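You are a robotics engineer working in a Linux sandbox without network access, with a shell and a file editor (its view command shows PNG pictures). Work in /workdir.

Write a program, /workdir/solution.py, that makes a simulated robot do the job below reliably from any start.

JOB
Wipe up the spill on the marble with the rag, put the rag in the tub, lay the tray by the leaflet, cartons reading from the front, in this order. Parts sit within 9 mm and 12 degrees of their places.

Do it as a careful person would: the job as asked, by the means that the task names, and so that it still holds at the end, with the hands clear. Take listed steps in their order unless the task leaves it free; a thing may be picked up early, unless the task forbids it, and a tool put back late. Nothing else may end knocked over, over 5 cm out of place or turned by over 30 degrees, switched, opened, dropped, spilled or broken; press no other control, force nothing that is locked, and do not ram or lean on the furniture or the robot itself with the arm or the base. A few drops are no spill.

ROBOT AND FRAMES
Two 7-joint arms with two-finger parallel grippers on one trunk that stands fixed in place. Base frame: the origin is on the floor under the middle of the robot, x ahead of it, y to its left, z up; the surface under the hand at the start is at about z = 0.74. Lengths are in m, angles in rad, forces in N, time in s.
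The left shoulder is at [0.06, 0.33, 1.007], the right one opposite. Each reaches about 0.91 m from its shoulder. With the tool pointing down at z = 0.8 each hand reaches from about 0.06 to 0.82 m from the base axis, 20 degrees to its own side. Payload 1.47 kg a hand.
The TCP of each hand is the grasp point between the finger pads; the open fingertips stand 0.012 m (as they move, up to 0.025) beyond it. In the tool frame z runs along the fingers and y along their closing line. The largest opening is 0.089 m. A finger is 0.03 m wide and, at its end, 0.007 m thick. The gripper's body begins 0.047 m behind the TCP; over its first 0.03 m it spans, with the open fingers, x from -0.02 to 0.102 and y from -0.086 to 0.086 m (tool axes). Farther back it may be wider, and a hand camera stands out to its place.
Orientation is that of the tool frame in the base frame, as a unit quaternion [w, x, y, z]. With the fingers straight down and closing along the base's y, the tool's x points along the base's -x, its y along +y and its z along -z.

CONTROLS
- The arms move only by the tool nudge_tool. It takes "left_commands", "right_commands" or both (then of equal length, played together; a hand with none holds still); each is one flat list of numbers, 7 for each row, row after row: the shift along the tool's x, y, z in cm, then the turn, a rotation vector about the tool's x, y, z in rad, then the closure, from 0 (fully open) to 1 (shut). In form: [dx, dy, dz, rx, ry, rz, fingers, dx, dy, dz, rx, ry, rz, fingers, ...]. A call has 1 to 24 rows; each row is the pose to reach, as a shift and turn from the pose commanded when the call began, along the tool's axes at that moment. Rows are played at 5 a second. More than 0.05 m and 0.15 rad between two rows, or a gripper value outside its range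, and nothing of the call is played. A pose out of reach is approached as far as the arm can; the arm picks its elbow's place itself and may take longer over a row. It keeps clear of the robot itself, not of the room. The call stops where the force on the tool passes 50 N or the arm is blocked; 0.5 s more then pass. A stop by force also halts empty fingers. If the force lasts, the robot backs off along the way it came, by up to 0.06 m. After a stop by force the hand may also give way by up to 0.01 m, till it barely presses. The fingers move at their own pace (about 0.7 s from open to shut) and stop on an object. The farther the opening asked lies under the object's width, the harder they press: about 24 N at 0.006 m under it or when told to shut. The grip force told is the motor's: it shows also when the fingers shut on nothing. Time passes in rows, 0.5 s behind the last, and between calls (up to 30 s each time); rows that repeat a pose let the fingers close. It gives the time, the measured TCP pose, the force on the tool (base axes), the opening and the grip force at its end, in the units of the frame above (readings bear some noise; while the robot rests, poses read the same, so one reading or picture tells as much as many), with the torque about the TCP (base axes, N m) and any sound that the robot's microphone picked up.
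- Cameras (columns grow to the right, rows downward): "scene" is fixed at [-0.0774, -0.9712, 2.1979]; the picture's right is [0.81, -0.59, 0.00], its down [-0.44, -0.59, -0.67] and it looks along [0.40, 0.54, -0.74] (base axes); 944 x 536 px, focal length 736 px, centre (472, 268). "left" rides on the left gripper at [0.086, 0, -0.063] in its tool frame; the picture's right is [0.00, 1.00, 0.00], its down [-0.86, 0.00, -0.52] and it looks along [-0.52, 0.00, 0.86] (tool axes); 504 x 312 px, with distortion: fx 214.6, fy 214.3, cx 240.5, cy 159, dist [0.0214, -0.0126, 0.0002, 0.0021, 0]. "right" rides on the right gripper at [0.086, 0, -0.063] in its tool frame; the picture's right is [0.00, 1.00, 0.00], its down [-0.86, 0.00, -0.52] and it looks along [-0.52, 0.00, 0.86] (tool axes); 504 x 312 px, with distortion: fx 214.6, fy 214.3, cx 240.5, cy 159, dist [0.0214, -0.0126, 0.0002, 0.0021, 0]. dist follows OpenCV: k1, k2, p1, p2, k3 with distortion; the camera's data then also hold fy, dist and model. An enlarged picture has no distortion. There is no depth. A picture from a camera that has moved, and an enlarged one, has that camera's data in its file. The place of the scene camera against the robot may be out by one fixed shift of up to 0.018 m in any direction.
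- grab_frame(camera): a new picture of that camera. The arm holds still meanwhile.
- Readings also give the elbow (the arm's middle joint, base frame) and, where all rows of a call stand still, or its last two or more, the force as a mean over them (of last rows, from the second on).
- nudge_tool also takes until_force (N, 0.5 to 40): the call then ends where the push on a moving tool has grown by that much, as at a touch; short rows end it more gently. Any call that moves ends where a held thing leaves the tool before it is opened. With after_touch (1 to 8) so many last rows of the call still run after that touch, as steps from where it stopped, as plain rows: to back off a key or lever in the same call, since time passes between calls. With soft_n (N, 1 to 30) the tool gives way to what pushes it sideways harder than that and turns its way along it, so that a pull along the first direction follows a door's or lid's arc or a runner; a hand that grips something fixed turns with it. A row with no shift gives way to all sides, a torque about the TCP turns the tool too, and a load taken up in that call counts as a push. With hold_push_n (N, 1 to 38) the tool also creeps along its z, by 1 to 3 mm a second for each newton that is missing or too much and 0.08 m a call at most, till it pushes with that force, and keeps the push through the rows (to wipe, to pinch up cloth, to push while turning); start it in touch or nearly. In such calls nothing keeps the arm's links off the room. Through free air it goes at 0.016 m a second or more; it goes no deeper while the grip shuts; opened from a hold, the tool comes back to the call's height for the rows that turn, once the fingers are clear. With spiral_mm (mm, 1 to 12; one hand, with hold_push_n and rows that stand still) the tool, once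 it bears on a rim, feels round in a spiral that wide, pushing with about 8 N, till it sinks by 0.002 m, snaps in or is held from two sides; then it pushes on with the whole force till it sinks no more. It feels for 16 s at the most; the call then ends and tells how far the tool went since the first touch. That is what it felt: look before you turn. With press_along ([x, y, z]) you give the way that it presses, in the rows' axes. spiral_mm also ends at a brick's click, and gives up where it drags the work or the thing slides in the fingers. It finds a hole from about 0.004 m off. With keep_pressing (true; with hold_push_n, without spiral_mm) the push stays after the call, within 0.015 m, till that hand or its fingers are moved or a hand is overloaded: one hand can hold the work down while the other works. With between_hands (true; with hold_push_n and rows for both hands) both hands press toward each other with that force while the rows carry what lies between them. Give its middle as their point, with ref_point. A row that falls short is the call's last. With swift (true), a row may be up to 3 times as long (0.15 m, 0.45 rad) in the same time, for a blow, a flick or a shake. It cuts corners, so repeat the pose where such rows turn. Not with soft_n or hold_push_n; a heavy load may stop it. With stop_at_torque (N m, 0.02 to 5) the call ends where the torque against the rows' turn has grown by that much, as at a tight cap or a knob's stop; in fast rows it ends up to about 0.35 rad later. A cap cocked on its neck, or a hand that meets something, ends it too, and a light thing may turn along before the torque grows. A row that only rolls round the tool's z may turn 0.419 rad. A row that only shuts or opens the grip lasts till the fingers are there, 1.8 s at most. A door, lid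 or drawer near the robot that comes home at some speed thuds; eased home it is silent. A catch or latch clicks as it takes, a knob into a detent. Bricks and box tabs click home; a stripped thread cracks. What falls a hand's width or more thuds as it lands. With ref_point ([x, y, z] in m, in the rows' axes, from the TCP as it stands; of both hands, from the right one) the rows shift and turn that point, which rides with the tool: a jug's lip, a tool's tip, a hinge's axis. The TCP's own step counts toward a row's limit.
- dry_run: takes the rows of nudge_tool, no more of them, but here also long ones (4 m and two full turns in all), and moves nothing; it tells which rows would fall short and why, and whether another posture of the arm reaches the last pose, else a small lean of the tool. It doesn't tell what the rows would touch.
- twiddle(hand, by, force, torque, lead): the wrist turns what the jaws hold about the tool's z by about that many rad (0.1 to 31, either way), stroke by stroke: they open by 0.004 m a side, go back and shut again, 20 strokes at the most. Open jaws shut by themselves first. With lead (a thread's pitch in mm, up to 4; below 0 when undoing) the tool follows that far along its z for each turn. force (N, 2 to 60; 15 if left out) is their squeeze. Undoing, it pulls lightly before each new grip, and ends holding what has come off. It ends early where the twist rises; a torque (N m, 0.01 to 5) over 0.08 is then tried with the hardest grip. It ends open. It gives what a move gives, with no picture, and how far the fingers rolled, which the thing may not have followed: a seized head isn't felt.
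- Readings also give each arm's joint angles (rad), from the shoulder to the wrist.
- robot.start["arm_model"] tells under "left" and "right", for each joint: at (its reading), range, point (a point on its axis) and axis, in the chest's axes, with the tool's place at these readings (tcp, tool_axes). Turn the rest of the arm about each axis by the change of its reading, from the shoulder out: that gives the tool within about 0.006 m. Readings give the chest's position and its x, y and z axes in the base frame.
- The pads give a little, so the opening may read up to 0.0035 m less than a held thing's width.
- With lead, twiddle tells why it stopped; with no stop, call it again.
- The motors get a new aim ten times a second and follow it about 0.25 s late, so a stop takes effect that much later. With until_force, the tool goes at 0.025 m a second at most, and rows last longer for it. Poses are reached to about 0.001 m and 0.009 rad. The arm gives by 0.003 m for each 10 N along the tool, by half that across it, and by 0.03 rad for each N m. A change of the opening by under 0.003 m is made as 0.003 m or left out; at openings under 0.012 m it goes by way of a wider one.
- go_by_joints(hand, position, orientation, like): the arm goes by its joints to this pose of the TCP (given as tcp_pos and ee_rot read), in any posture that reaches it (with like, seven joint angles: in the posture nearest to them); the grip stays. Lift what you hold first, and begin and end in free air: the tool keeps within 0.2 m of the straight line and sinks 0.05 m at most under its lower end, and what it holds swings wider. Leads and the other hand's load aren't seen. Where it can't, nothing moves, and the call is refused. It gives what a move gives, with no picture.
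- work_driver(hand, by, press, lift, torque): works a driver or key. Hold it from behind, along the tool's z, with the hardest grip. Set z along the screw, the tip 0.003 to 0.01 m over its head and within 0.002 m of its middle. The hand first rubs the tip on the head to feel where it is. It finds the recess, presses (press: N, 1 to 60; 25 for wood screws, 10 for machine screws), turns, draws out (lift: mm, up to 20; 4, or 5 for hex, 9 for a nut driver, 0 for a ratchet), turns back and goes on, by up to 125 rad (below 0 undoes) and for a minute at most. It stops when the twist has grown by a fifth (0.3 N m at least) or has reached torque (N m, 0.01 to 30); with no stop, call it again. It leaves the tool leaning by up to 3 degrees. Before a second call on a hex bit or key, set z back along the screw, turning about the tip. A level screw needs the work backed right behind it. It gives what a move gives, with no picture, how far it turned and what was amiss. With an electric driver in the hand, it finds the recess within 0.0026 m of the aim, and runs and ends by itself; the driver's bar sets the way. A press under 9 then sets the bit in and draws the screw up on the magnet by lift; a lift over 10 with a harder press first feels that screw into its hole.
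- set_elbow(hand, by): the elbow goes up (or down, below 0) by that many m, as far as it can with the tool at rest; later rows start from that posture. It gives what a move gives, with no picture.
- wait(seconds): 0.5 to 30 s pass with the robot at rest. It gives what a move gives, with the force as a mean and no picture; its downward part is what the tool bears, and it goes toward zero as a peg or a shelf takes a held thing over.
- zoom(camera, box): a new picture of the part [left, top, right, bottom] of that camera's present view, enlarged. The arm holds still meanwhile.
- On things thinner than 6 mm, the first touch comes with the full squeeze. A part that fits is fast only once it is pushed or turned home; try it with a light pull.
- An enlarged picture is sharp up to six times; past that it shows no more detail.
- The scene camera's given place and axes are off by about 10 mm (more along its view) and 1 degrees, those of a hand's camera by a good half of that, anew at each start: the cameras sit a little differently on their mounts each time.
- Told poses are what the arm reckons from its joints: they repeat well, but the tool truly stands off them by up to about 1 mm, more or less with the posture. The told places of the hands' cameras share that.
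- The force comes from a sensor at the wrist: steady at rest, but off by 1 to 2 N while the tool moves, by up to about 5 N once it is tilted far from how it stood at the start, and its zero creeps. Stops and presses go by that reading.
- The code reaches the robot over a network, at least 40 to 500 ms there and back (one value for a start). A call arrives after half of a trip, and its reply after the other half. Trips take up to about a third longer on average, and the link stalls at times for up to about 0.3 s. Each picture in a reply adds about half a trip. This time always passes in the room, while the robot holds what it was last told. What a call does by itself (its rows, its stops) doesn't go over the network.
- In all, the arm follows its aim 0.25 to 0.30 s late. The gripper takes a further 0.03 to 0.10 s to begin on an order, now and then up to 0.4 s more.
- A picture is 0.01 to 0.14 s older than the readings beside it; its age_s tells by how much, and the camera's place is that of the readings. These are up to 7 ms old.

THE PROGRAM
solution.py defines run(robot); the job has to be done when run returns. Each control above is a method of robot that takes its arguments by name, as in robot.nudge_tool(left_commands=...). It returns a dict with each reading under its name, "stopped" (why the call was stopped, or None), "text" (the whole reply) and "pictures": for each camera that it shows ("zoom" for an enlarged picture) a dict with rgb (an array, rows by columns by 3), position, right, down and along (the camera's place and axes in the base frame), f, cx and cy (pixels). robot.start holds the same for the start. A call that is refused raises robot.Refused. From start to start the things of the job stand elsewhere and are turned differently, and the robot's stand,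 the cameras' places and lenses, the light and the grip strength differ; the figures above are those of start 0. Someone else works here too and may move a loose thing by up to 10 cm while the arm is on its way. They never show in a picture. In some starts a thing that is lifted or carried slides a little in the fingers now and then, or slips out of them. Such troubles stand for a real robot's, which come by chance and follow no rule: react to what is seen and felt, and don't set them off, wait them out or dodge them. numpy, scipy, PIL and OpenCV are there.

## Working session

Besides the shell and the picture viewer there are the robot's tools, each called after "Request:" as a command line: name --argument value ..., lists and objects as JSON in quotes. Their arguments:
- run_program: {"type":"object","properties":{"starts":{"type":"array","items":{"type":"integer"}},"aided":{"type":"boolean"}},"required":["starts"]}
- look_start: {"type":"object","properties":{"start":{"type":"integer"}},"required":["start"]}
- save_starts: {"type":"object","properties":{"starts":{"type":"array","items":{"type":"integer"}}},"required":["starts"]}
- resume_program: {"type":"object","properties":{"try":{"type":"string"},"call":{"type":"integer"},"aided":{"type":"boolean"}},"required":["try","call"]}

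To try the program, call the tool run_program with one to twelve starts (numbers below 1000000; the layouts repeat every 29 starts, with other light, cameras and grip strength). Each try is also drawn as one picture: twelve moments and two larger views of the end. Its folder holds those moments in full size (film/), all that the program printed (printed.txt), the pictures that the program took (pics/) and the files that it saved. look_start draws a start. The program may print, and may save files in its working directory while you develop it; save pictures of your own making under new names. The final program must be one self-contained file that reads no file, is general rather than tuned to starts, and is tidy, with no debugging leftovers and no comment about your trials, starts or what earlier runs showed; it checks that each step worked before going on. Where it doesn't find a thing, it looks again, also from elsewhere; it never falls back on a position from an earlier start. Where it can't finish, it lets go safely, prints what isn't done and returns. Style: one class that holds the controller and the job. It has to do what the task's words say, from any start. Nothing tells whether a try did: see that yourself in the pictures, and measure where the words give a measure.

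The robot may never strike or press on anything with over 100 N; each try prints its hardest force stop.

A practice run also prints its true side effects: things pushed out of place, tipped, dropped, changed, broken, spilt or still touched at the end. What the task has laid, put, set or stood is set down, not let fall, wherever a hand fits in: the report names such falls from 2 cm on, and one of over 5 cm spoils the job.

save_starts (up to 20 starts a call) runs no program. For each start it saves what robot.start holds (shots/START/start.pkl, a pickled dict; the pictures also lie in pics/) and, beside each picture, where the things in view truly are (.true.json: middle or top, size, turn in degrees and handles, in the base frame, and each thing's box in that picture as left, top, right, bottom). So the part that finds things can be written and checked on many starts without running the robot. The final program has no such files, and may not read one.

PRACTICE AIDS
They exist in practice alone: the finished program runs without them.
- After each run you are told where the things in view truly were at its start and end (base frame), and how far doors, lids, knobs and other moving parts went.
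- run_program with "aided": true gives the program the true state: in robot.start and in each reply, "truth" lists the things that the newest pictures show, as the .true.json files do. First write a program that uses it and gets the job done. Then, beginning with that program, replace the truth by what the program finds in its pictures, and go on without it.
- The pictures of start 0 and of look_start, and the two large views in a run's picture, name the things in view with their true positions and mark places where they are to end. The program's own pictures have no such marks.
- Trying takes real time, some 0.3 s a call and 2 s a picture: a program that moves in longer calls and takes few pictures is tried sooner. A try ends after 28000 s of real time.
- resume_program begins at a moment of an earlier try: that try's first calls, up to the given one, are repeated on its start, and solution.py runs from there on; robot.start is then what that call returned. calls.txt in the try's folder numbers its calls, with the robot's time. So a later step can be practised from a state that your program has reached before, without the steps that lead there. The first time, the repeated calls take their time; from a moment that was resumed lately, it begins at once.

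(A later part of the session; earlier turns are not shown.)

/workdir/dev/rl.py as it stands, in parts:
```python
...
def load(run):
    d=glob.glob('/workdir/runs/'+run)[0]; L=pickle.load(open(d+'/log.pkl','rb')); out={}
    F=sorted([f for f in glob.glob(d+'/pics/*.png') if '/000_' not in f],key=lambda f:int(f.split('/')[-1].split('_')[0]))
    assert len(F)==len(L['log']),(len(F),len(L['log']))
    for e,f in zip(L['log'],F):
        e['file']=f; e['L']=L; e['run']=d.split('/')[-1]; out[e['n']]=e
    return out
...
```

```bash
cd /workdir; md5sum solution.py; wc -l solution.py
```

```text
e2ea7734906736117382b6efcdd35f81  solution.py
1700 solution.py
```

```bash
cd /workdir && ls runs | tail -20; ls runs/029_194; ls runs/029_194/film; ls runs/029_194/pics | tail -8; cat runs/029_194/printed.txt; python3 -c "
import cv2,glob
for f in sorted(glob.glob('runs/029_194/film/*'))[-2:]: print(f, cv2.imread(f).shape)"
```

```text
026_start134
026_start137
026_start140
027_start126
027_start129
027_start133
027_start135
028_start137
029_start194
029_start195
029_start196
029_start197
029_start198
029_start199
029_start200
029_start201
029_start202
029_start203
029_start205
029_start206ls: cannot access 'runs/029_194': No such file or directory
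ls: cannot access 'runs/029_194/film': No such file or directory
ls: cannot access 'runs/029_194/pics': No such file or directory
cat: runs/029_194/printed.txt: No such file or directory
```

```bash
cd /workdir && echo; ls runs/029_start194; ls runs/029_start194/film; ls runs/029_start194/pics | tail -8; cat runs/029_start194/printed.txt; python3 -c "
import cv2,glob
for f in sorted(glob.glob('runs/029_start194/film/*'))[-2:]: print(f, cv2.imread(f).shape)"
```

```text
calls.txt
film
film.png
pics
printed.txt
solution.py
00_0s.png
01_25s.png
02_59s.png
03_84s.png
04_109s.png
05_135s.png
06_186s.png
07_233s.png
08_288s.png
09_359s.png
10_469s.png
11_568s.png
361_zoom.json
361_zoom.png
362_zoom.json
362_zoom.png
363_zoom.json
363_zoom.png
364_zoom.json
364_zoom.png
done: finding the things
done: wiping up the spill
done: putting the rag in the tub
the dental kit is in its place
the comb is in its place
the sewing kit is in its place
the shower cap is in its place
the soap is in its place
the bath gel is in its place
the conditioner is in its place
the shampoo is in its place
done: laying the tray
runs/029_start194/film/10_469s.png (400, 640, 3)
runs/029_start194/film/11_568s.png (400, 640, 3)
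```

```bash
cd /workdir && python3 -c "
import cv2,glob,numpy as np
ims=[]
for d in sorted(glob.glob('runs/029_start*')):
    f=sorted(glob.glob(d+'/film/*'))[-1]; im=cv2.imread(f)
    cv2.putText(im,d[-3:],(4,20),0,0.7,(0,0,0),4); cv2.putText(im,d[-3:],(4,20),0,0.7,(0,255,255),1); ims.append(im)
cv2.imwrite('tmp/e1.png',np.vstack([np.hstack(ims[i:i+2]) for i in range(0,6,2)]))
cv2.imwrite('tmp/e2.png',np.vstack([np.hstack(ims[i:i+2]) for i in range(6,12,2)]))
print(cv2.imread('runs/029_start199/film.png').shape)
"
```

```text
(1000, 1280, 3)
```

View /workdir/tmp/e1.png

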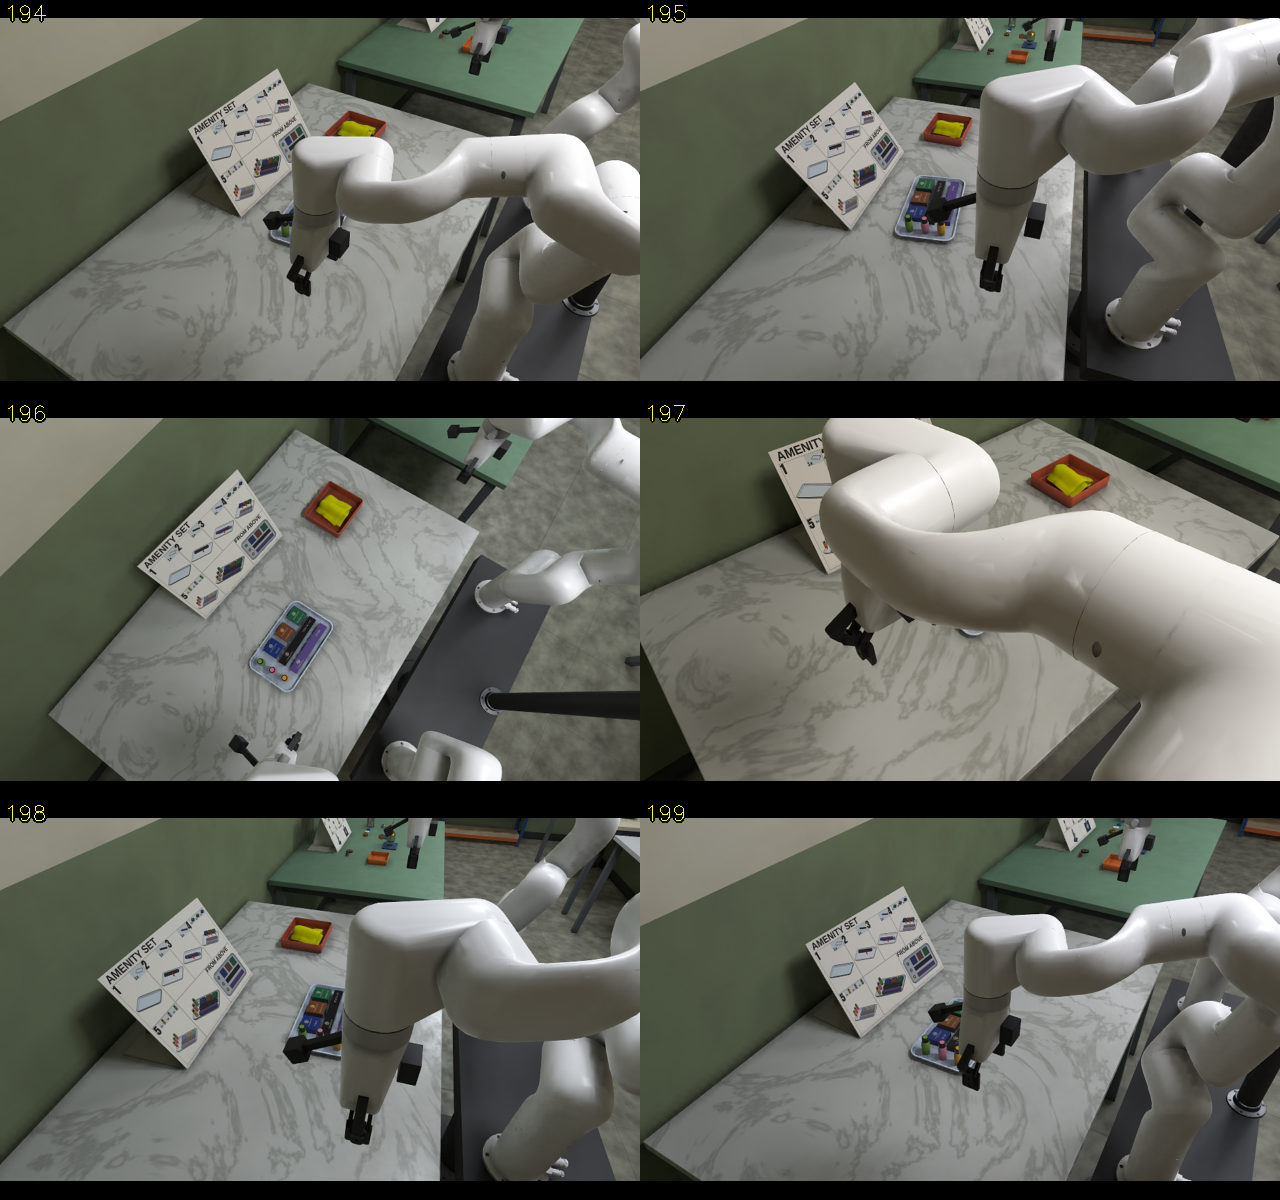

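View /workdir/tmp/e2.png

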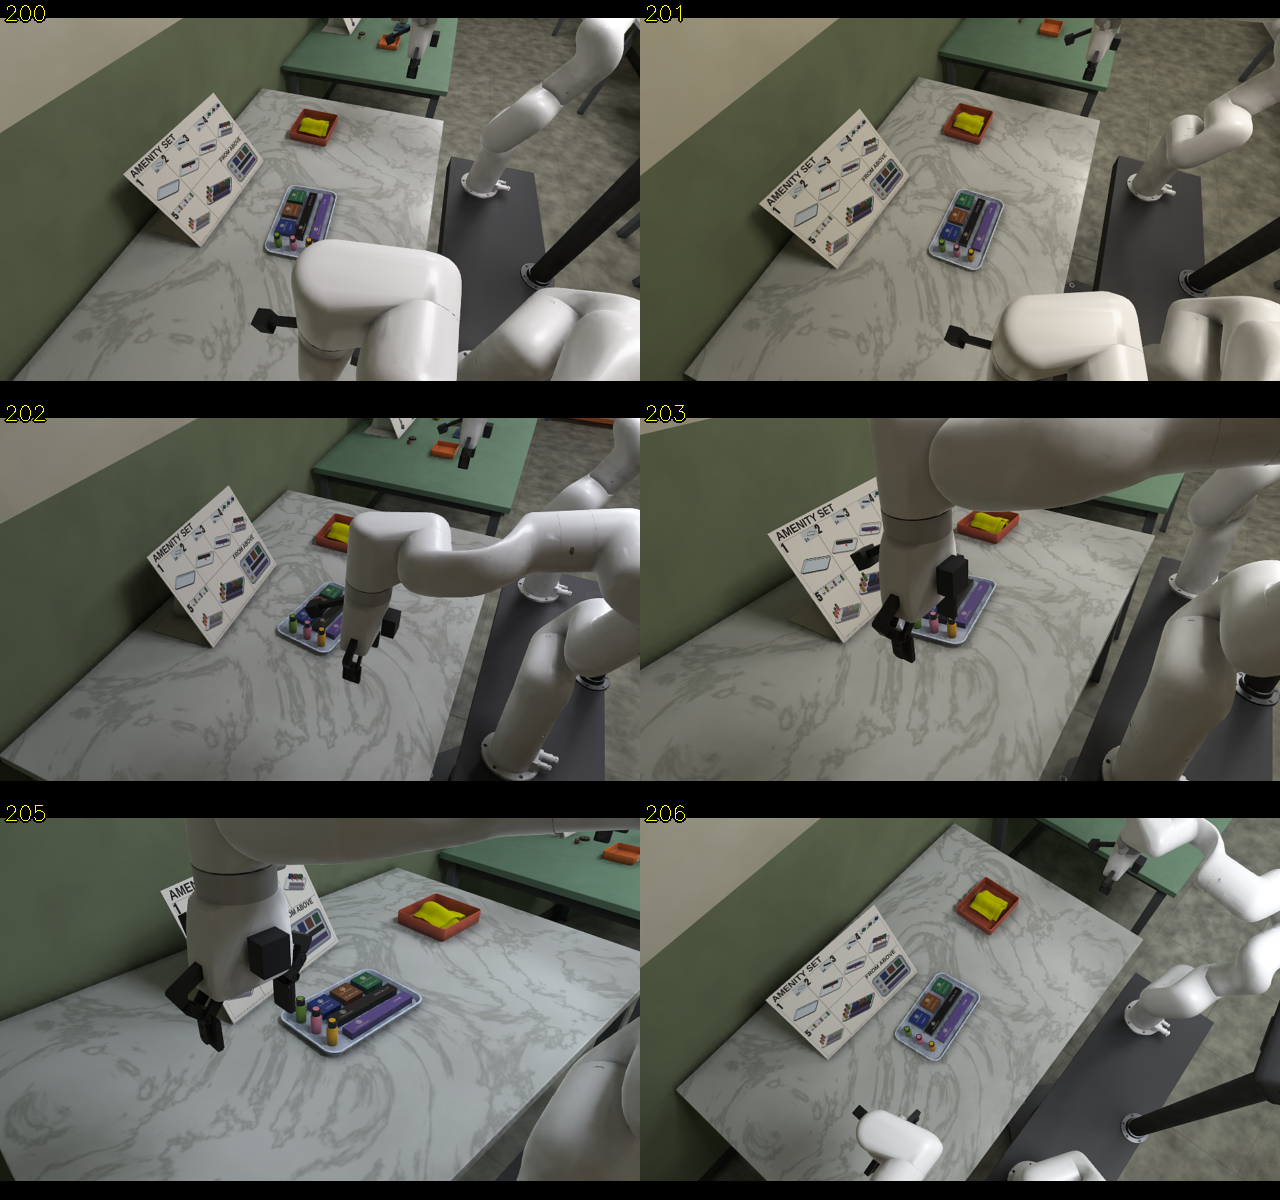

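```bash
cd /workdir && python3 - <<'EOF'
import cv2,glob,numpy as np,json
# for each try: first scene picture, and the spill's true place from shots (same layout)
for d in sorted(glob.glob('runs/029_start*')):
    s=int(d[-3:]); L=s%29
    t=glob.glob(f'shots/{L}/pics/*scene*.true.json')+glob.glob(f'shots/{L}/*scene*.true.json')
    print(s,L,t[:1], [f.split('/')[-1] for f in sorted(glob.glob(d+'/pics/*scene.png'))][:40])
T=json.load(open(t[0])); print(json.dumps(T)[:1500])
EOF
```

```text
194 20 ['shots/20/pics/000_scene.true.json'] ['000_scene.png']
195 21 ['shots/21/pics/000_scene.true.json'] ['000_scene.png']
196 22 ['shots/22/pics/000_scene.true.json'] ['000_scene.png']
197 23 ['shots/23/pics/000_scene.true.json'] ['000_scene.png']
198 24 ['shots/24/pics/000_scene.true.json'] ['000_scene.png']
199 25 ['shots/25/pics/000_scene.true.json'] ['000_scene.png']
200 26 ['shots/26/pics/000_scene.true.json'] ['000_scene.png']
201 27 ['shots/27/pics/000_scene.true.json'] ['000_scene.png']
202 28 ['shots/28/pics/000_scene.true.json'] ['000_scene.png']
203 0 ['shots/0/pics/000_scene.true.json'] ['000_scene.png']
205 2 ['shots/2/pics/000_scene.true.json'] ['000_scene.png']
206 3 ['shots/3/pics/000_scene.true.json'] ['000_scene.png']
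{"time_s": 0.0, "things": [{"name": "rag", "centre": [0.558, -0.302, 0.751], "corners": [[0.494, -0.254, 0.743], [0.504, -0.361, 0.751], [0.605, -0.36, 0.751], [0.612, -0.241, 0.746]], "top_z": 0.764, "own_corners": [[0.521, -0.237, 0.743], [0.513, -0.254, 0.745], [0.494, -0.254, 0.743], [0.511, -0.241, 0.758]], "lies_open": 0.3, "box": [509, 364, 577, 427]}, {"name": "tub", "top": [0.728, -0.35, 0.744], "size": [0.174, 0.154], "yaw": -90.0}, {"name": "guest tray", "centre": [0.597, 0.093, 0.748], "size": [0.284, 0.178, 0.016], "yaw": -83.0, "tilt": 0, "foot_top_z": [0.74, 0.756], "box": [380, 248, 448, 332]}, {"name": "dental kit carton", "centre": [0.471, 0.381, 0.749], "size": [0.19, 0.028, 0.018], "yaw": -59.0, "tilt": 0, "foot_top_z": [0.74, 0.758], "box": [297, 245, 368, 270]}, {"name": "comb carton", "centre": [0.579, 0.367, 0.749], "size": [0.19, 0.028, 0.018], "yaw": -98.0, "tilt": 0, "foot_top_z": [0.74, 0.758], "box": [346, 217, 387, 265]}, {"name": "soap carton", "centre": [0.731, 0.482, 0.749], "size": [0.052, 0.053, 0.018], "yaw": -115.0, "tilt": 0, "foot_top_z": [0.74, 0.758], "box": [389, 184, 395, 198]}, {"name": "shower cap carton", "centre": [0.655, 0.3, 0.749], "size": [0.052, 0.053, 0.018], "yaw": -109.0, "tilt": 0, "foot_top_z": [0.74, 0.758], "box": [397, 228, 417, 249]}, {"name": "sewing kit carton", "centre": [0.683, 0.403, 0.749], "size": [0.052, 0.053, 0.018], "yaw": -86.0, "tilt": 0, "foot_top_z": [0.74, 0.758], "box": [395, 212, 401, 221]}, {"name
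```

```bash
cd /workdir && sed -n 1,420p solution.py
```

```text
"""Wipe up the spill, put the rag in the tub, and lay the guest tray as its leaflet shows."""
import itertools
from types import SimpleNamespace

import cv2
import numpy as np
from scipy.optimize import least_squares, linprog
from scipy.spatial.transform import Rotation

PI = np.pi
TABLE = 0.74

# The robot. A tool pose is (x, y, z, yaw, lean): the jaws close along a level line, at yaw = pi the
# hand's camera is on the far side, and a lean above 0 raises the camera.
SIDE = {"left": 1, "right": -1}
SHOULDER = {hand: np.array([0.06, 0.33 * side, 1.007]) for hand, side in SIDE.items()}
CAMERA = np.array([0.086, 0.0, -0.063])
WRIST = 0.247
WIDEST = 0.0887
TIP_BY_OPENING = ([0.0, 0.022, 0.036, 0.052, 0.062, WIDEST], [0.0244, 0.0254, 0.0244, 0.0225, 0.0207, 0.0122])

# The things: their sizes by kind, and for each its kind and colour (hue, its spread, least saturation).
SIZE = {"long": (0.19, 0.028, 0.018), "small": (0.052, 0.053, 0.018), "bottle": (0.023, 0.023, 0.058),
        "tray": (0.284, 0.178, 0.016), "tub": (0.18, 0.16, 0.04), "rag": (0.115, 0.115, 0.024),
        "leaflet": (0.42, 0.193, 0.265)}
KIND = {"tray": "tray", "tub": "tub", "rag": "rag", "leaflet": "leaflet", "dental kit": "long", "comb": "long",
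        "sewing kit": "small", "shower cap": "small", "soap": "small",
        "bath gel": "bottle", "conditioner": "bottle", "shampoo": "bottle"}
COLOUR = {"tray": (224, 35, 0.08), "tub": (8, 9, 0.4), "rag": (62, 10, 0.6), "spill": (35, 9, 0.4),
          "comb": (262, 16, 0.22), "sewing kit": (145, 28, 0.24), "shower cap": (21, 11, 0.28),
          "soap": (228, 16, 0.36), "bath gel": (40, 10, 0.42), "conditioner": (340, 20, 0.2),
          "shampoo": (88, 16, 0.32)}
LOGO = {"long": (-0.0595, 0.0035, 0.0054), "small": (0.0, 0.0125, 0.0056)}    # x, y and radius of the printed ring
SLIDE = {"long": 0.0115, "small": 0.0115, "bottle": 0.034, "tray": 0.0}      # how far it can slide down in the fingers
TRAY_FLOOR = 0.003

# The leaflet's plan, in the order of its steps: places on the tray, x to the right and y to the back.
PLACES = {"dental kit": (0.022, -0.0087), "comb": (0.022, -0.055),
          "sewing kit": (0.089, 0.044), "shower cap": (0.022, 0.044), "soap": (-0.045, 0.044),
          "bath gel": (-0.106, -0.048), "conditioner": (-0.106, 0.0), "shampoo": (-0.106, 0.048)}
FRONT = -PI / 2                                                              # yaw of what reads from the robot
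SKEW = np.radians(20)                                                        # a tray turned farther is set square
# Coloured patches of the leaflet's print: from its middle to the right, and up its face from the foot.
PRINT = [("soap", 0.113, 0.081), ("shower cap", 0.146, 0.081), ("sewing kit", 0.180, 0.081), ("comb", 0.142, 0.037),
         ("comb", -0.028, 0.050), ("soap", -0.024, 0.078), ("shower cap", 0.002, 0.069), ("sewing kit", 0.025, 0.061)]
LEAFLET_SLOPE = np.radians(54)


def wrap(angle, period=2 * PI):
    return (angle + period / 2) % period - period / 2


def frame(position=(0, 0, 0), yaw=0.0, pitch=0.0):
    """A 4 x 4 pose, turned about z and then about its own y."""
    c, s, cp, sp = np.cos(yaw), np.sin(yaw), np.cos(pitch), np.sin(pitch)
    x, y, z = position
    return np.array([[c * cp, -s, c * sp, x], [s * cp, c, s * sp, y], [-sp, 0, cp, z], [0, 0, 0, 1.0]])


def yaw_of(pose):
    return np.arctan2(-pose[0, 1], pose[1, 1])


def tool_frame(pose):
    return frame(pose[:3], pose[3], PI + pose[4])


def tool_pose(matrix):
    return np.array([*matrix[:3, 3], yaw_of(matrix), np.arctan2(matrix[2, 0], -matrix[2, 2])])


def apply(pose, points):
    return np.asarray(points) @ pose[:3, :3].T + pose[:3, 3]


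def carried(poses, points):
    """The points of a frame as they lie under each of its poses."""
    return points @ poses[:, :3, :3].transpose(0, 2, 1) + poses[:, None, :3, 3]


def resting(name, xy, yaw=0.0, floor=TABLE):
    """The pose of a thing's middle when it stands upright at xy."""
    return frame((xy[0], xy[1], floor + SIZE[KIND[name]][2] / 2), yaw)


def gap(a, b):
    """How far apart two poses are, seen from above."""
    return np.linalg.norm(a[:2, 3] - b[:2, 3])


def ring(length, width, radius, z, steps=5):
    """The outline of a level rectangle with round corners."""
    points = []
    for k, (i, j) in enumerate(((1, 1), (-1, 1), (-1, -1), (1, -1))):
        for a in np.linspace(k * PI / 2, (k + 1) * PI / 2, steps if radius else 1):
            points.append((i * (length / 2 - radius) + radius * np.cos(a),
                           j * (width / 2 - radius) + radius * np.sin(a), z))
    return np.array(points)


def circle(radius, z):
    angles = np.linspace(0, 2 * PI, 20, endpoint=False)
    return np.c_[radius * np.cos(angles), radius * np.sin(angles), np.full(20, z)]


def block(*ranges):
    """All combinations of these values, a row each."""
    return np.array(list(itertools.product(*ranges)), float)


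# Points that span what is seen of each kind in its own colour; of a bottle that is the body under the black cap.
HULL = {kind: block(*[(-s / 2, s / 2) for s in SIZE[kind]]) for kind in ("long", "small", "rag")}
HULL["tray"] = np.r_[ring(0.284, 0.178, 0.028, 0.0065), ring(0.272, 0.166, 0.022, -0.008)]
HULL["tub"] = np.r_[ring(0.18, 0.16, 0.01, 0.02), ring(0.176, 0.156, 0.01, -0.02)]
HULL["bottle"] = np.r_[circle(0.0115, -0.029), circle(0.0115, 0.01), circle(0.008, 0.0155)]
CAP = np.r_[circle(0.0096, 0.0155), circle(0.0096, 0.029)]
LID = circle(0.0072, 0.029)                                                  # the coloured disc on the cap


def tip_length(opening):
    return np.interp(opening, *TIP_BY_OPENING)


def finger_blocks(opening):
    """Convex pieces, in the tool frame, that hold the fingers and their links."""
    tip, half = tip_length(opening), opening / 2
    pieces = []
    for s in (-1, 1):
        def level(z, width, inner, outer):
            return block((-width, width), (s * inner, s * outer), (z,))
        knuckle = level(tip - 0.036, 0.016, half, half + 0.017)
        root = level(tip - 0.062, 0.017, max(half - 0.018, 0), half + 0.03)
        pieces += [np.r_[level(tip, 0.015, half, half + 0.007), level(tip - 0.018, 0.015, half, half + 0.009), knuckle],
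                   np.r_[knuckle, root]]
    return pieces


def project(view, points):
    local = (np.asarray(points) - view.position) @ view.axes
    return view.centre + view.f * local[..., :2] / np.maximum(local[..., 2:], 0.005)


def unproject(view, pixels, z):
    """Where the sight lines through these pixels meet the level z."""
    flat = (np.asarray(pixels, float) - view.centre) / view.f
    rays = np.concatenate([flat, np.ones_like(flat[..., :1])], -1) @ view.axes.T
    return view.position + rays * (z - view.position[2]) / np.minimum(rays[..., 2:], -0.05)


def sample(image, pixels):
    """The image's values at these pixels; 0 outside it."""
    grid = np.asarray(pixels, np.float32)
    values = cv2.remap(image.astype(np.float32), grid.reshape(-1, grid.shape[-2], 2), None, cv2.INTER_LINEAR)
    return values.reshape(grid.shape[:-1] + image.shape[2:])


def outline(view, points):
    return cv2.convexHull(np.clip(project(view, points), -1e4, 1e4).astype(np.float32))[:, 0]


def painted(view, points):
    """The mask of the pixels that the hull of these points covers."""
    mask = np.zeros(view.rgb.shape[:2], np.uint8)
    cv2.fillConvexPoly(mask, np.round(outline(view, points) * 16).astype(np.int32), 1, shift=4)
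    return mask > 0


def morph(mask, operation, radius):
    kernel = cv2.getStructuringElement(cv2.MORPH_ELLIPSE, (2 * radius + 1,) * 2)
    return cv2.morphologyEx(mask.astype(np.uint8), operation, kernel) > 0


def blur(image, sigma):
    return cv2.GaussianBlur(image.astype(np.float32), (0, 0), sigma)


def blobs(mask, least):
    """The connected parts of a mask, largest first."""
    count, labels, stats, _ = cv2.connectedComponentsWithStats(mask.astype(np.uint8))
    order = sorted(range(1, count), key=lambda k: -stats[k, 4])
    return [labels == k for k in order[:12] if stats[k, 4] >= least]


def pixels_of(mask):
    return np.argwhere(mask)[:, ::-1].astype(float)


def straighten(picture):
    """A picture without distortion, with the camera's place as it is told."""
    rgb, f, cx, cy = picture["rgb"], picture["f"], picture["cx"] - 0.5, picture["cy"] - 0.5
    valid = np.ones(rgb.shape[:2], np.uint8)
    if picture.get("dist") is not None:
        lens, ideal = (np.array([[f, 0, cx], [0, fy, cy], [0, 0, 1]]) for fy in (picture.get("fy", f), f))
        maps = cv2.initUndistortRectifyMap(lens, np.array(picture["dist"]), None, ideal, rgb.shape[1::-1], cv2.CV_32FC1)
        rgb = cv2.remap(rgb, *maps, cv2.INTER_LINEAR, borderMode=cv2.BORDER_REPLICATE)
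        valid = cv2.remap(valid, *maps, cv2.INTER_NEAREST)
    axes = np.array([picture["right"], picture["down"], picture["along"]]).T
    return SimpleNamespace(rgb=rgb, valid=valid > 0, f=f, centre=np.array([cx, cy]),
                           position=np.array(picture["position"]), axes=axes)


def remount(view, mount):
    """The view as it is when the camera sits off its told place by mount (shift and turn in its own axes)."""
    return SimpleNamespace(**{**vars(view), "position": view.position + view.axes @ mount[:3],
                              "axes": view.axes @ Rotation.from_rotvec(mount[3:]).as_matrix()})


def add_colours(view, white):
    """Adds hue, saturation, brightness and brightness against the surroundings; white is the marble's colour."""
    view.balanced = blur(view.rgb, 0.7) / white.astype(np.float32) + 0.01
    view.hue, view.saturation, view.value = cv2.split(cv2.cvtColor(view.balanced, cv2.COLOR_RGB2HSV))
    plain = (view.valid & (view.saturation < 0.2) & (view.value > 0.4))[::4, ::4]
    spread = 0.035 * view.f / 4 / (view.position[2] - TABLE)
    around = (blur(view.value[::4, ::4] * plain, spread) + 0.01) / (blur(plain, spread) + 0.01)
    view.shade = view.value / cv2.resize(around, view.value.shape[::-1])
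    view.logarithm = np.log(view.balanced + 0.08)
    view.inner = morph(np.pad(view.valid, 1), cv2.MORPH_ERODE, 3)[1:-1, 1:-1]
    view.masks = {}
    return view


def marble_colour(views):
    """The colour that this camera gives to the marble, which fills most of these views."""
    pixels = np.concatenate([blur(v.rgb, 1.5)[v.valid][::7] for v in views]) + 1
    tint = np.log(pixels / pixels.mean(1, keepdims=True))
    for tolerance in (np.inf, 0.08, 0.03):
        near = abs(tint - np.median(tint, 0)).max(1) < tolerance
        pixels, tint = pixels[near], tint[near]
    return np.exp(np.median(tint, 0)) * np.median(pixels.mean(1))


def colour_mask(view, name, level=0):
    """The pixels in a thing's colour; the higher levels also take in paler ones, as under a sheen."""
    if (name, level) not in view.masks:
        if name in COLOUR:
            hue, spread, least = COLOUR[name]
            mask = (abs(wrap(view.hue - hue, 360)) < spread) & (view.saturation > least * (1, 0.75, 0.5, 0.2)[level])
            mask &= view.shade > 0.1
            if name == "tray":
                mask = morph(mask & (view.saturation < 0.26) & (view.shade > 0.55), cv2.MORPH_OPEN, 1)
        else:
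            mask = (view.shade < (0.3, 0.42, 0.56)[level]) & (view.value * view.saturation < 0.07)
        view.masks[name, level] = mask & view.valid
    return view.masks[name, level]


def calibrate(views, middle):
    """How a hand's camera sits on its mount: the correction under which the marble's veins agree in all views.

    Returns the correction and the miss that is left, in m."""
    step, count, radius = 0.0015, 440, 18
    ticks = (np.arange(count) - count / 2) * step
    grid = np.stack(np.broadcast_arrays(middle[0] + ticks[:, None], middle[1] + ticks[None, :], TABLE), -1)
    bare = [morph(v.valid & (v.saturation < 0.12) & (v.shade > 0.5) & (v.rgb.max(2) < 250), cv2.MORPH_ERODE, 3)
            for v in views]
    mount, left_over = np.zeros(6), np.inf
    for reach in (26, 6, 3):
        placed, maps, pairs = [remount(v, mount) for v in views], [], []
        for view, mask in zip(placed, bare):
            pixels = project(view, grid)
            level, weight = sample(np.log(view.value), pixels), sample(mask, pixels)
            fine, coarse = (blur(level * weight, s) / (blur(weight, s) + 1e-4) for s in (1.2, 5))
            maps.append((np.clip(fine - coarse, -0.06, 0.06) * weight, weight))
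        for i, j in itertools.combinations(range(len(views)), 2):
            for u, v in itertools.product(range(radius + reach, count - radius - reach, 14), repeat=2):
                patch = np.s_[u - radius:u + radius + 1, v - radius:v + radius + 1]
                if maps[i][1][patch].mean() < 0.97 or maps[j][1][patch].mean() < 0.9 or maps[i][0][patch].std() < 0.005:
                    continue
                wide = radius + reach
                score = cv2.matchTemplate(maps[j][0][u - wide:u + wide + 1, v - wide:v + wide + 1], maps[i][0][patch],
                                          cv2.TM_CCOEFF_NORMED)
                k, m = np.unravel_index(score.argmax(), score.shape)
                if score[k, m] > 0.72 and 0 < min(k, m) and max(k, m) < 2 * reach:
                    peak = [(a - c) / (2 * (a - 2 * b + c))
                            for a, b, c in (score[k - 1:k + 2, m], score[k, m - 1:m + 2])]
                    twin = grid[u, v] + step * np.array([k + peak[0] - reach, m + peak[1] - reach, 0])
                    pairs.append((i, j, *project(placed[i], grid[u, v]), *project(placed[j], twin)))
        if len(pairs) < 30:
            return mount, np.inf
        pairs = np.array(pairs)
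        index, rows = pairs[:, :2].astype(int), np.arange(len(pairs))

        def misses(x):
            spots = np.array([unproject(remount(v, x), pairs[:, 2:].reshape(-1, 2, 2), TABLE) for v in views])
            apart = spots[index[:, 0], rows, 0, :2] - spots[index[:, 1], rows, 1, :2]
            return np.r_[apart.ravel() * 1000, x[:3] / 0.01, x[3:] / 0.02]

        for loss in ("soft_l1", "cauchy"):
            result = least_squares(misses, mount, loss=loss, f_scale=0.5, x_scale=0.01)
            mount, left_over = result.x, np.median(abs(result.fun)) / 1000
    return mount, left_over


def find_leaflet(views):
    """The leaflet's pose, from the coloured patches of its print; None if they are not seen."""
    marks = np.array([(u, v * np.cos(LEAFLET_SLOPE) - SIZE["leaflet"][1] / 2, TABLE + v * np.sin(LEAFLET_SLOPE))
                      for _, u, v in PRINT])
    patches = [[np.array([pixels_of(b).mean(0) for b in blobs(colour_mask(view, name), 6)] + [(-1e4, -1e4)])
                for name, _, _ in PRINT] for view in views]

    def misses(poses):
        c, s = np.cos(poses[:, 2]), np.sin(poses[:, 2])
        columns = []
        for k, (x, y, z) in enumerate(marks):
            points = np.c_[poses[:, 0] + c * x - s * y, poses[:, 1] + s * x + c * y, np.full(len(poses), z)]
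            for view, seen in zip(views, patches):
                columns.append(np.linalg.norm(project(view, points)[:, None] - seen[k], axis=2).min(1))
        return np.minimum(np.array(columns).T, 8)

    poses = block(np.arange(0.6, 1.15, 0.01), np.arange(-0.3, 0.6, 0.01), FRONT + np.arange(-0.6, 0.61, 0.1))
    for span in (0.003, 0.001):
        best = poses[misses(poses).sum(1).argmin()]
        poses = best + block(*[np.arange(-6, 7) * span] * 2, np.arange(-6, 7) * span * 5)
    best = poses[misses(poses).sum(1).argmin()]
    found = misses(best[None]).reshape(len(marks), -1).min(1) < 3
    return resting("leaflet", best[:2], best[2]) if found.sum() >= 5 else None


def millimetre(view, pose):
    """Pixels to a millimetre at this pose."""
    return 0.001 * view.f / max((pose[:3, 3] - view.position) @ view.axes[:, 2], 0.02)


def share_seen(view, points):
    """The part of the hull of these points that is in the picture and not behind a finger."""
    if ((points - view.position) @ view.axes[:, 2]).min() < 0.01:
        return 0.0
    return min(1.0, (painted(view, points) & view.valid).sum() / (cv2.contourArea(outline(view, points)) + 1e-6))


def edge_points(view, blob):
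    """The points of a blob's border that are the thing's own edge: not in a dent, nor a finger's or the picture's."""
    border = np.concatenate(cv2.findContours(blob.astype(np.uint8), cv2.RETR_EXTERNAL, cv2.CHAIN_APPROX_NONE)[0])[:, 0]
    hull = cv2.fillConvexPoly(np.zeros(blob.shape, np.uint8), cv2.convexHull(border), 1)
    depth = cv2.distanceTransform(hull, cv2.DIST_L2, 3)
    border = border[(view.inner & (depth < 3 + 0.06 * depth.max()))[border[:, 1], border[:, 0]]]
    return border[::max(1, len(border) // 300)].astype(float)


def fit_outline(view, hull, edges, pose):
    """Slides and turns a pose till the hull's outline lies on the edge points; also gives the part that then do."""
    unit = max(1.0, 0.8 * millimetre(view, pose))

    def moved(x):
        return pose @ frame((0.05 * x[0], 0.05 * x[1], 0), 0.5 * x[2])

    def misses(x):
        pixels = project(view, apply(moved(x), hull))
        corners = pixels[cv2.convexHull(pixels.astype(np.float32), returnPoints=False)[:, 0]]
        sides = np.roll(corners, -1, 0) - corners
        normals = sides[:, ::-1] * (1, -1) / (np.linalg.norm(sides, axis=1)[:, None] + 1e-9)
        return np.r_[((edges @ normals.T - (corners * normals).sum(1)).max(1) + 0.5) / unit, x]

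    x = np.zeros(3)
    for loss, scale in (("soft_l1", 2.0), ("cauchy", 1.0)):
        result = least_squares(misses, x, loss=loss, f_scale=scale, max_nfev=30, ftol=1e-4)
        x = result.x
    return moved(x), np.mean(abs(result.fun[:len(edges)]) < 2.2)


def filled(blob):
    borders = cv2.findContours(blob.astype(np.uint8), cv2.RETR_EXTERNAL, cv2.CHAIN_APPROX_NONE)[0]
    return cv2.drawContours(np.zeros(blob.shape, np.uint8), borders, -1, 1, -1) > 0


def outlined(view, blob, pose, hull):
    """The part of a hull's outline, as far as it is in view, that the blob's border follows."""
    line = morph(painted(view, apply(pose, hull)), cv2.MORPH_GRADIENT, 1) & view.inner
    near = morph(blob, cv2.MORPH_GRADIENT, max(2, round(2.5 * millimetre(view, pose))))
    return (near & line).sum() / max(20, line.sum())


def rectangle(points):
    """Middle, sides (the longer first) and yaw of the smallest rectangle round these points, seen from above."""
    middle, sides, angle = cv2.minAreaRect((points[:, :2] * 1000).astype(np.float32))
    return np.array(middle) / 1000, np.sort(sides)[::-1] / 1000, np.radians(angle) + (sides[0] < sides[1]) * PI / 2


def patches_of(view, name, level):
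    """The patches of a thing's colour that are not too large for it: (mask, middle, sides, yaw) of each."""
    length, width, height = SIZE[KIND[name]]
    scale = 0.001 * view.f / (view.position[2] - TABLE)
    mask = morph(colour_mask(view, name, level), cv2.MORPH_CLOSE, max(1, int(1.5 * scale)))
    for blob in blobs(mask, 0.08 * length * width * 1e6 * scale ** 2):
        blob = filled(blob) & view.valid
        middle, sides, yaw = rectangle(unproject(view, pixels_of(blob), TABLE + height * 0.6))
        if sides[0] < 1.3 * length + 2 * height and 0.5 * width < sides[1] < 1.5 * width + 2 * height:
            yield blob, middle, sides, yaw


def sight_large(view, name, level, floor_at):
    """Fits the tray, the tub or the rag to each patch of its colour; yields (pose, agreement from 0 to 1)."""
    for blob, middle, _, yaw in patches_of(view, name, level):
        pose, edges = resting(name, middle, yaw), edge_points(view, blob)
        if name == "rag":
            yield pose, min(1.0, blob.sum() / painted(view, apply(pose, HULL[name])).sum() / 0.35)
        elif len(edges) >= 20:
            pose, on_edge = max((fit_outline(view, HULL[name], edges, pose @ frame(yaw=turn)) for turn in (0, PI / 2)),
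                                key=lambda fit: fit[1])
            yield pose, min(outlined(view, blob, pose, HULL[name]) + 0.1, on_edge + 0.15, 1.0)


def edge_steps(view, kind, poses):
    """The change of colour across each piece of a carton's edges, for each of some poses that lie close together.

    Also gives which pieces are in view, and which belong to the outline."""
    corners, middle = HULL[kind], poses[len(poses) // 2]
    pixels = project(view, apply(middle, corners))
    order = cv2.convexHull(pixels.astype(np.float32), returnPoints=False)[:, 0]
    contour = {tuple(sorted(pair)) for pair in zip(order, np.roll(order, 1))}
    points, normals, outer = [], [], []
    for a, b in sorted(contour | {(1, 3), (3, 7), (5, 7), (1, 5)}):
        side = pixels[b] - pixels[a]
        count = round(np.linalg.norm(corners[b] - corners[a]) / 0.009)
        if np.linalg.norm(side) > 3 * count:
            points.append(np.linspace(corners[a], corners[b], 4 * count + 2)[1:-1])
            normals += [side[::-1] * (1, -1) / np.linalg.norm(side)] * 4 * count
            outer += [(a, b) in contour] * count
    if not points:
        return np.zeros((len(poses), 1)), np.zeros((len(poses), 1), bool), np.ones(1, bool)
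```

```bash
cd /workdir && python3 - <<'EOF'
import json,glob
T=json.load(open('shots/20/pics/000_scene.true.json')); print([t['name'] for t in T['things']]); print([t for t in T['things'] if 'spill' in t['name'] or 'marble' in t['name']]); print([k for k in T])
print(open(sorted(glob.glob('runs/029_start194/pics/*left.json'))[3]).read())
EOF
sed -n 1,60p runs/029_start194/calls.txt
```

```text
['rag', 'tub', 'guest tray', 'dental kit carton', 'comb carton', 'soap carton', 'shower cap carton', 'sewing kit carton', 'shampoo bottle', 'conditioner bottle', 'bath gel bottle']
[]
['time_s', 'things']
{"position": [0.4602, 0.3704, 1.1009], "right": [-0.0014, -1.0, -0.002], "down": [-0.9693, 0.0009, 0.2457], "along": [-0.2457, 0.0022, -0.9693], "f": 214.6, "cx": 240.5, "cy": 159.0, "fy": 214.3, "dist": [0.0214, -0.0126, 0.0002, 0.0021, 0], "model": "radial", "age_s": 0.03}
1 3.3 s go_by_joints
2 5.4 s go_by_joints
3 5.7 s grab_frame
4 9.7 s go_by_joints
5 9.9 s grab_frame
6 11.9 s go_by_joints
7 12.2 s grab_frame
8 15.9 s go_by_joints
9 16.1 s grab_frame
10 19.4 s go_by_joints
11 19.7 s grab_frame
12 22.3 s zoom
13 22.8 s zoom
14 23.4 s zoom
15 24.1 s zoom
16 24.6 s zoom
17 25.1 s zoom
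18 25.9 s zoom
19 26.7 s zoom
20 30.8 s nudge_tool
21 34.8 s go_by_joints
22 35.0 s grab_frame
23 38.4 s go_by_joints
24 38.7 s grab_frame
25 41.4 s go_by_joints
26 41.6 s grab_frame
27 46.4 s go_by_joints
28 46.6 s grab_frame
29 50.1 s go_by_joints
30 50.4 s grab_frame
31 52.6 s zoom
32 53.0 s zoom
33 53.6 s zoom
34 59.5 s nudge_tool
35 61.9 s nudge_tool
36 62.1 s grab_frame
37 63.2 s zoom
38 65.3 s nudge_tool
39 65.5 s grab_frame
40 66.1 s zoom
41 70.6 s nudge_tool
42 71.9 s nudge_tool
43 72.2 s grab_frame
44 73.1 s zoom
45 76.2 s nudge_tool
46 76.5 s grab_frame
47 79.4 s nudge_tool
48 79.7 s grab_frame
49 80.8 s zoom
50 83.9 s nudge_tool
51 84.1 s grab_frame
52 85.8 s nudge_tool
53 87.5 s nudge_tool
54 87.8 s grab_frame
55 91.2 s nudge_tool
56 92.7 s nudge_tool
57 94.3 s nudge_tool
58 97.1 s nudge_tool
59 98.4 s nudge_tool
60 101.0 s nudge_tool
```

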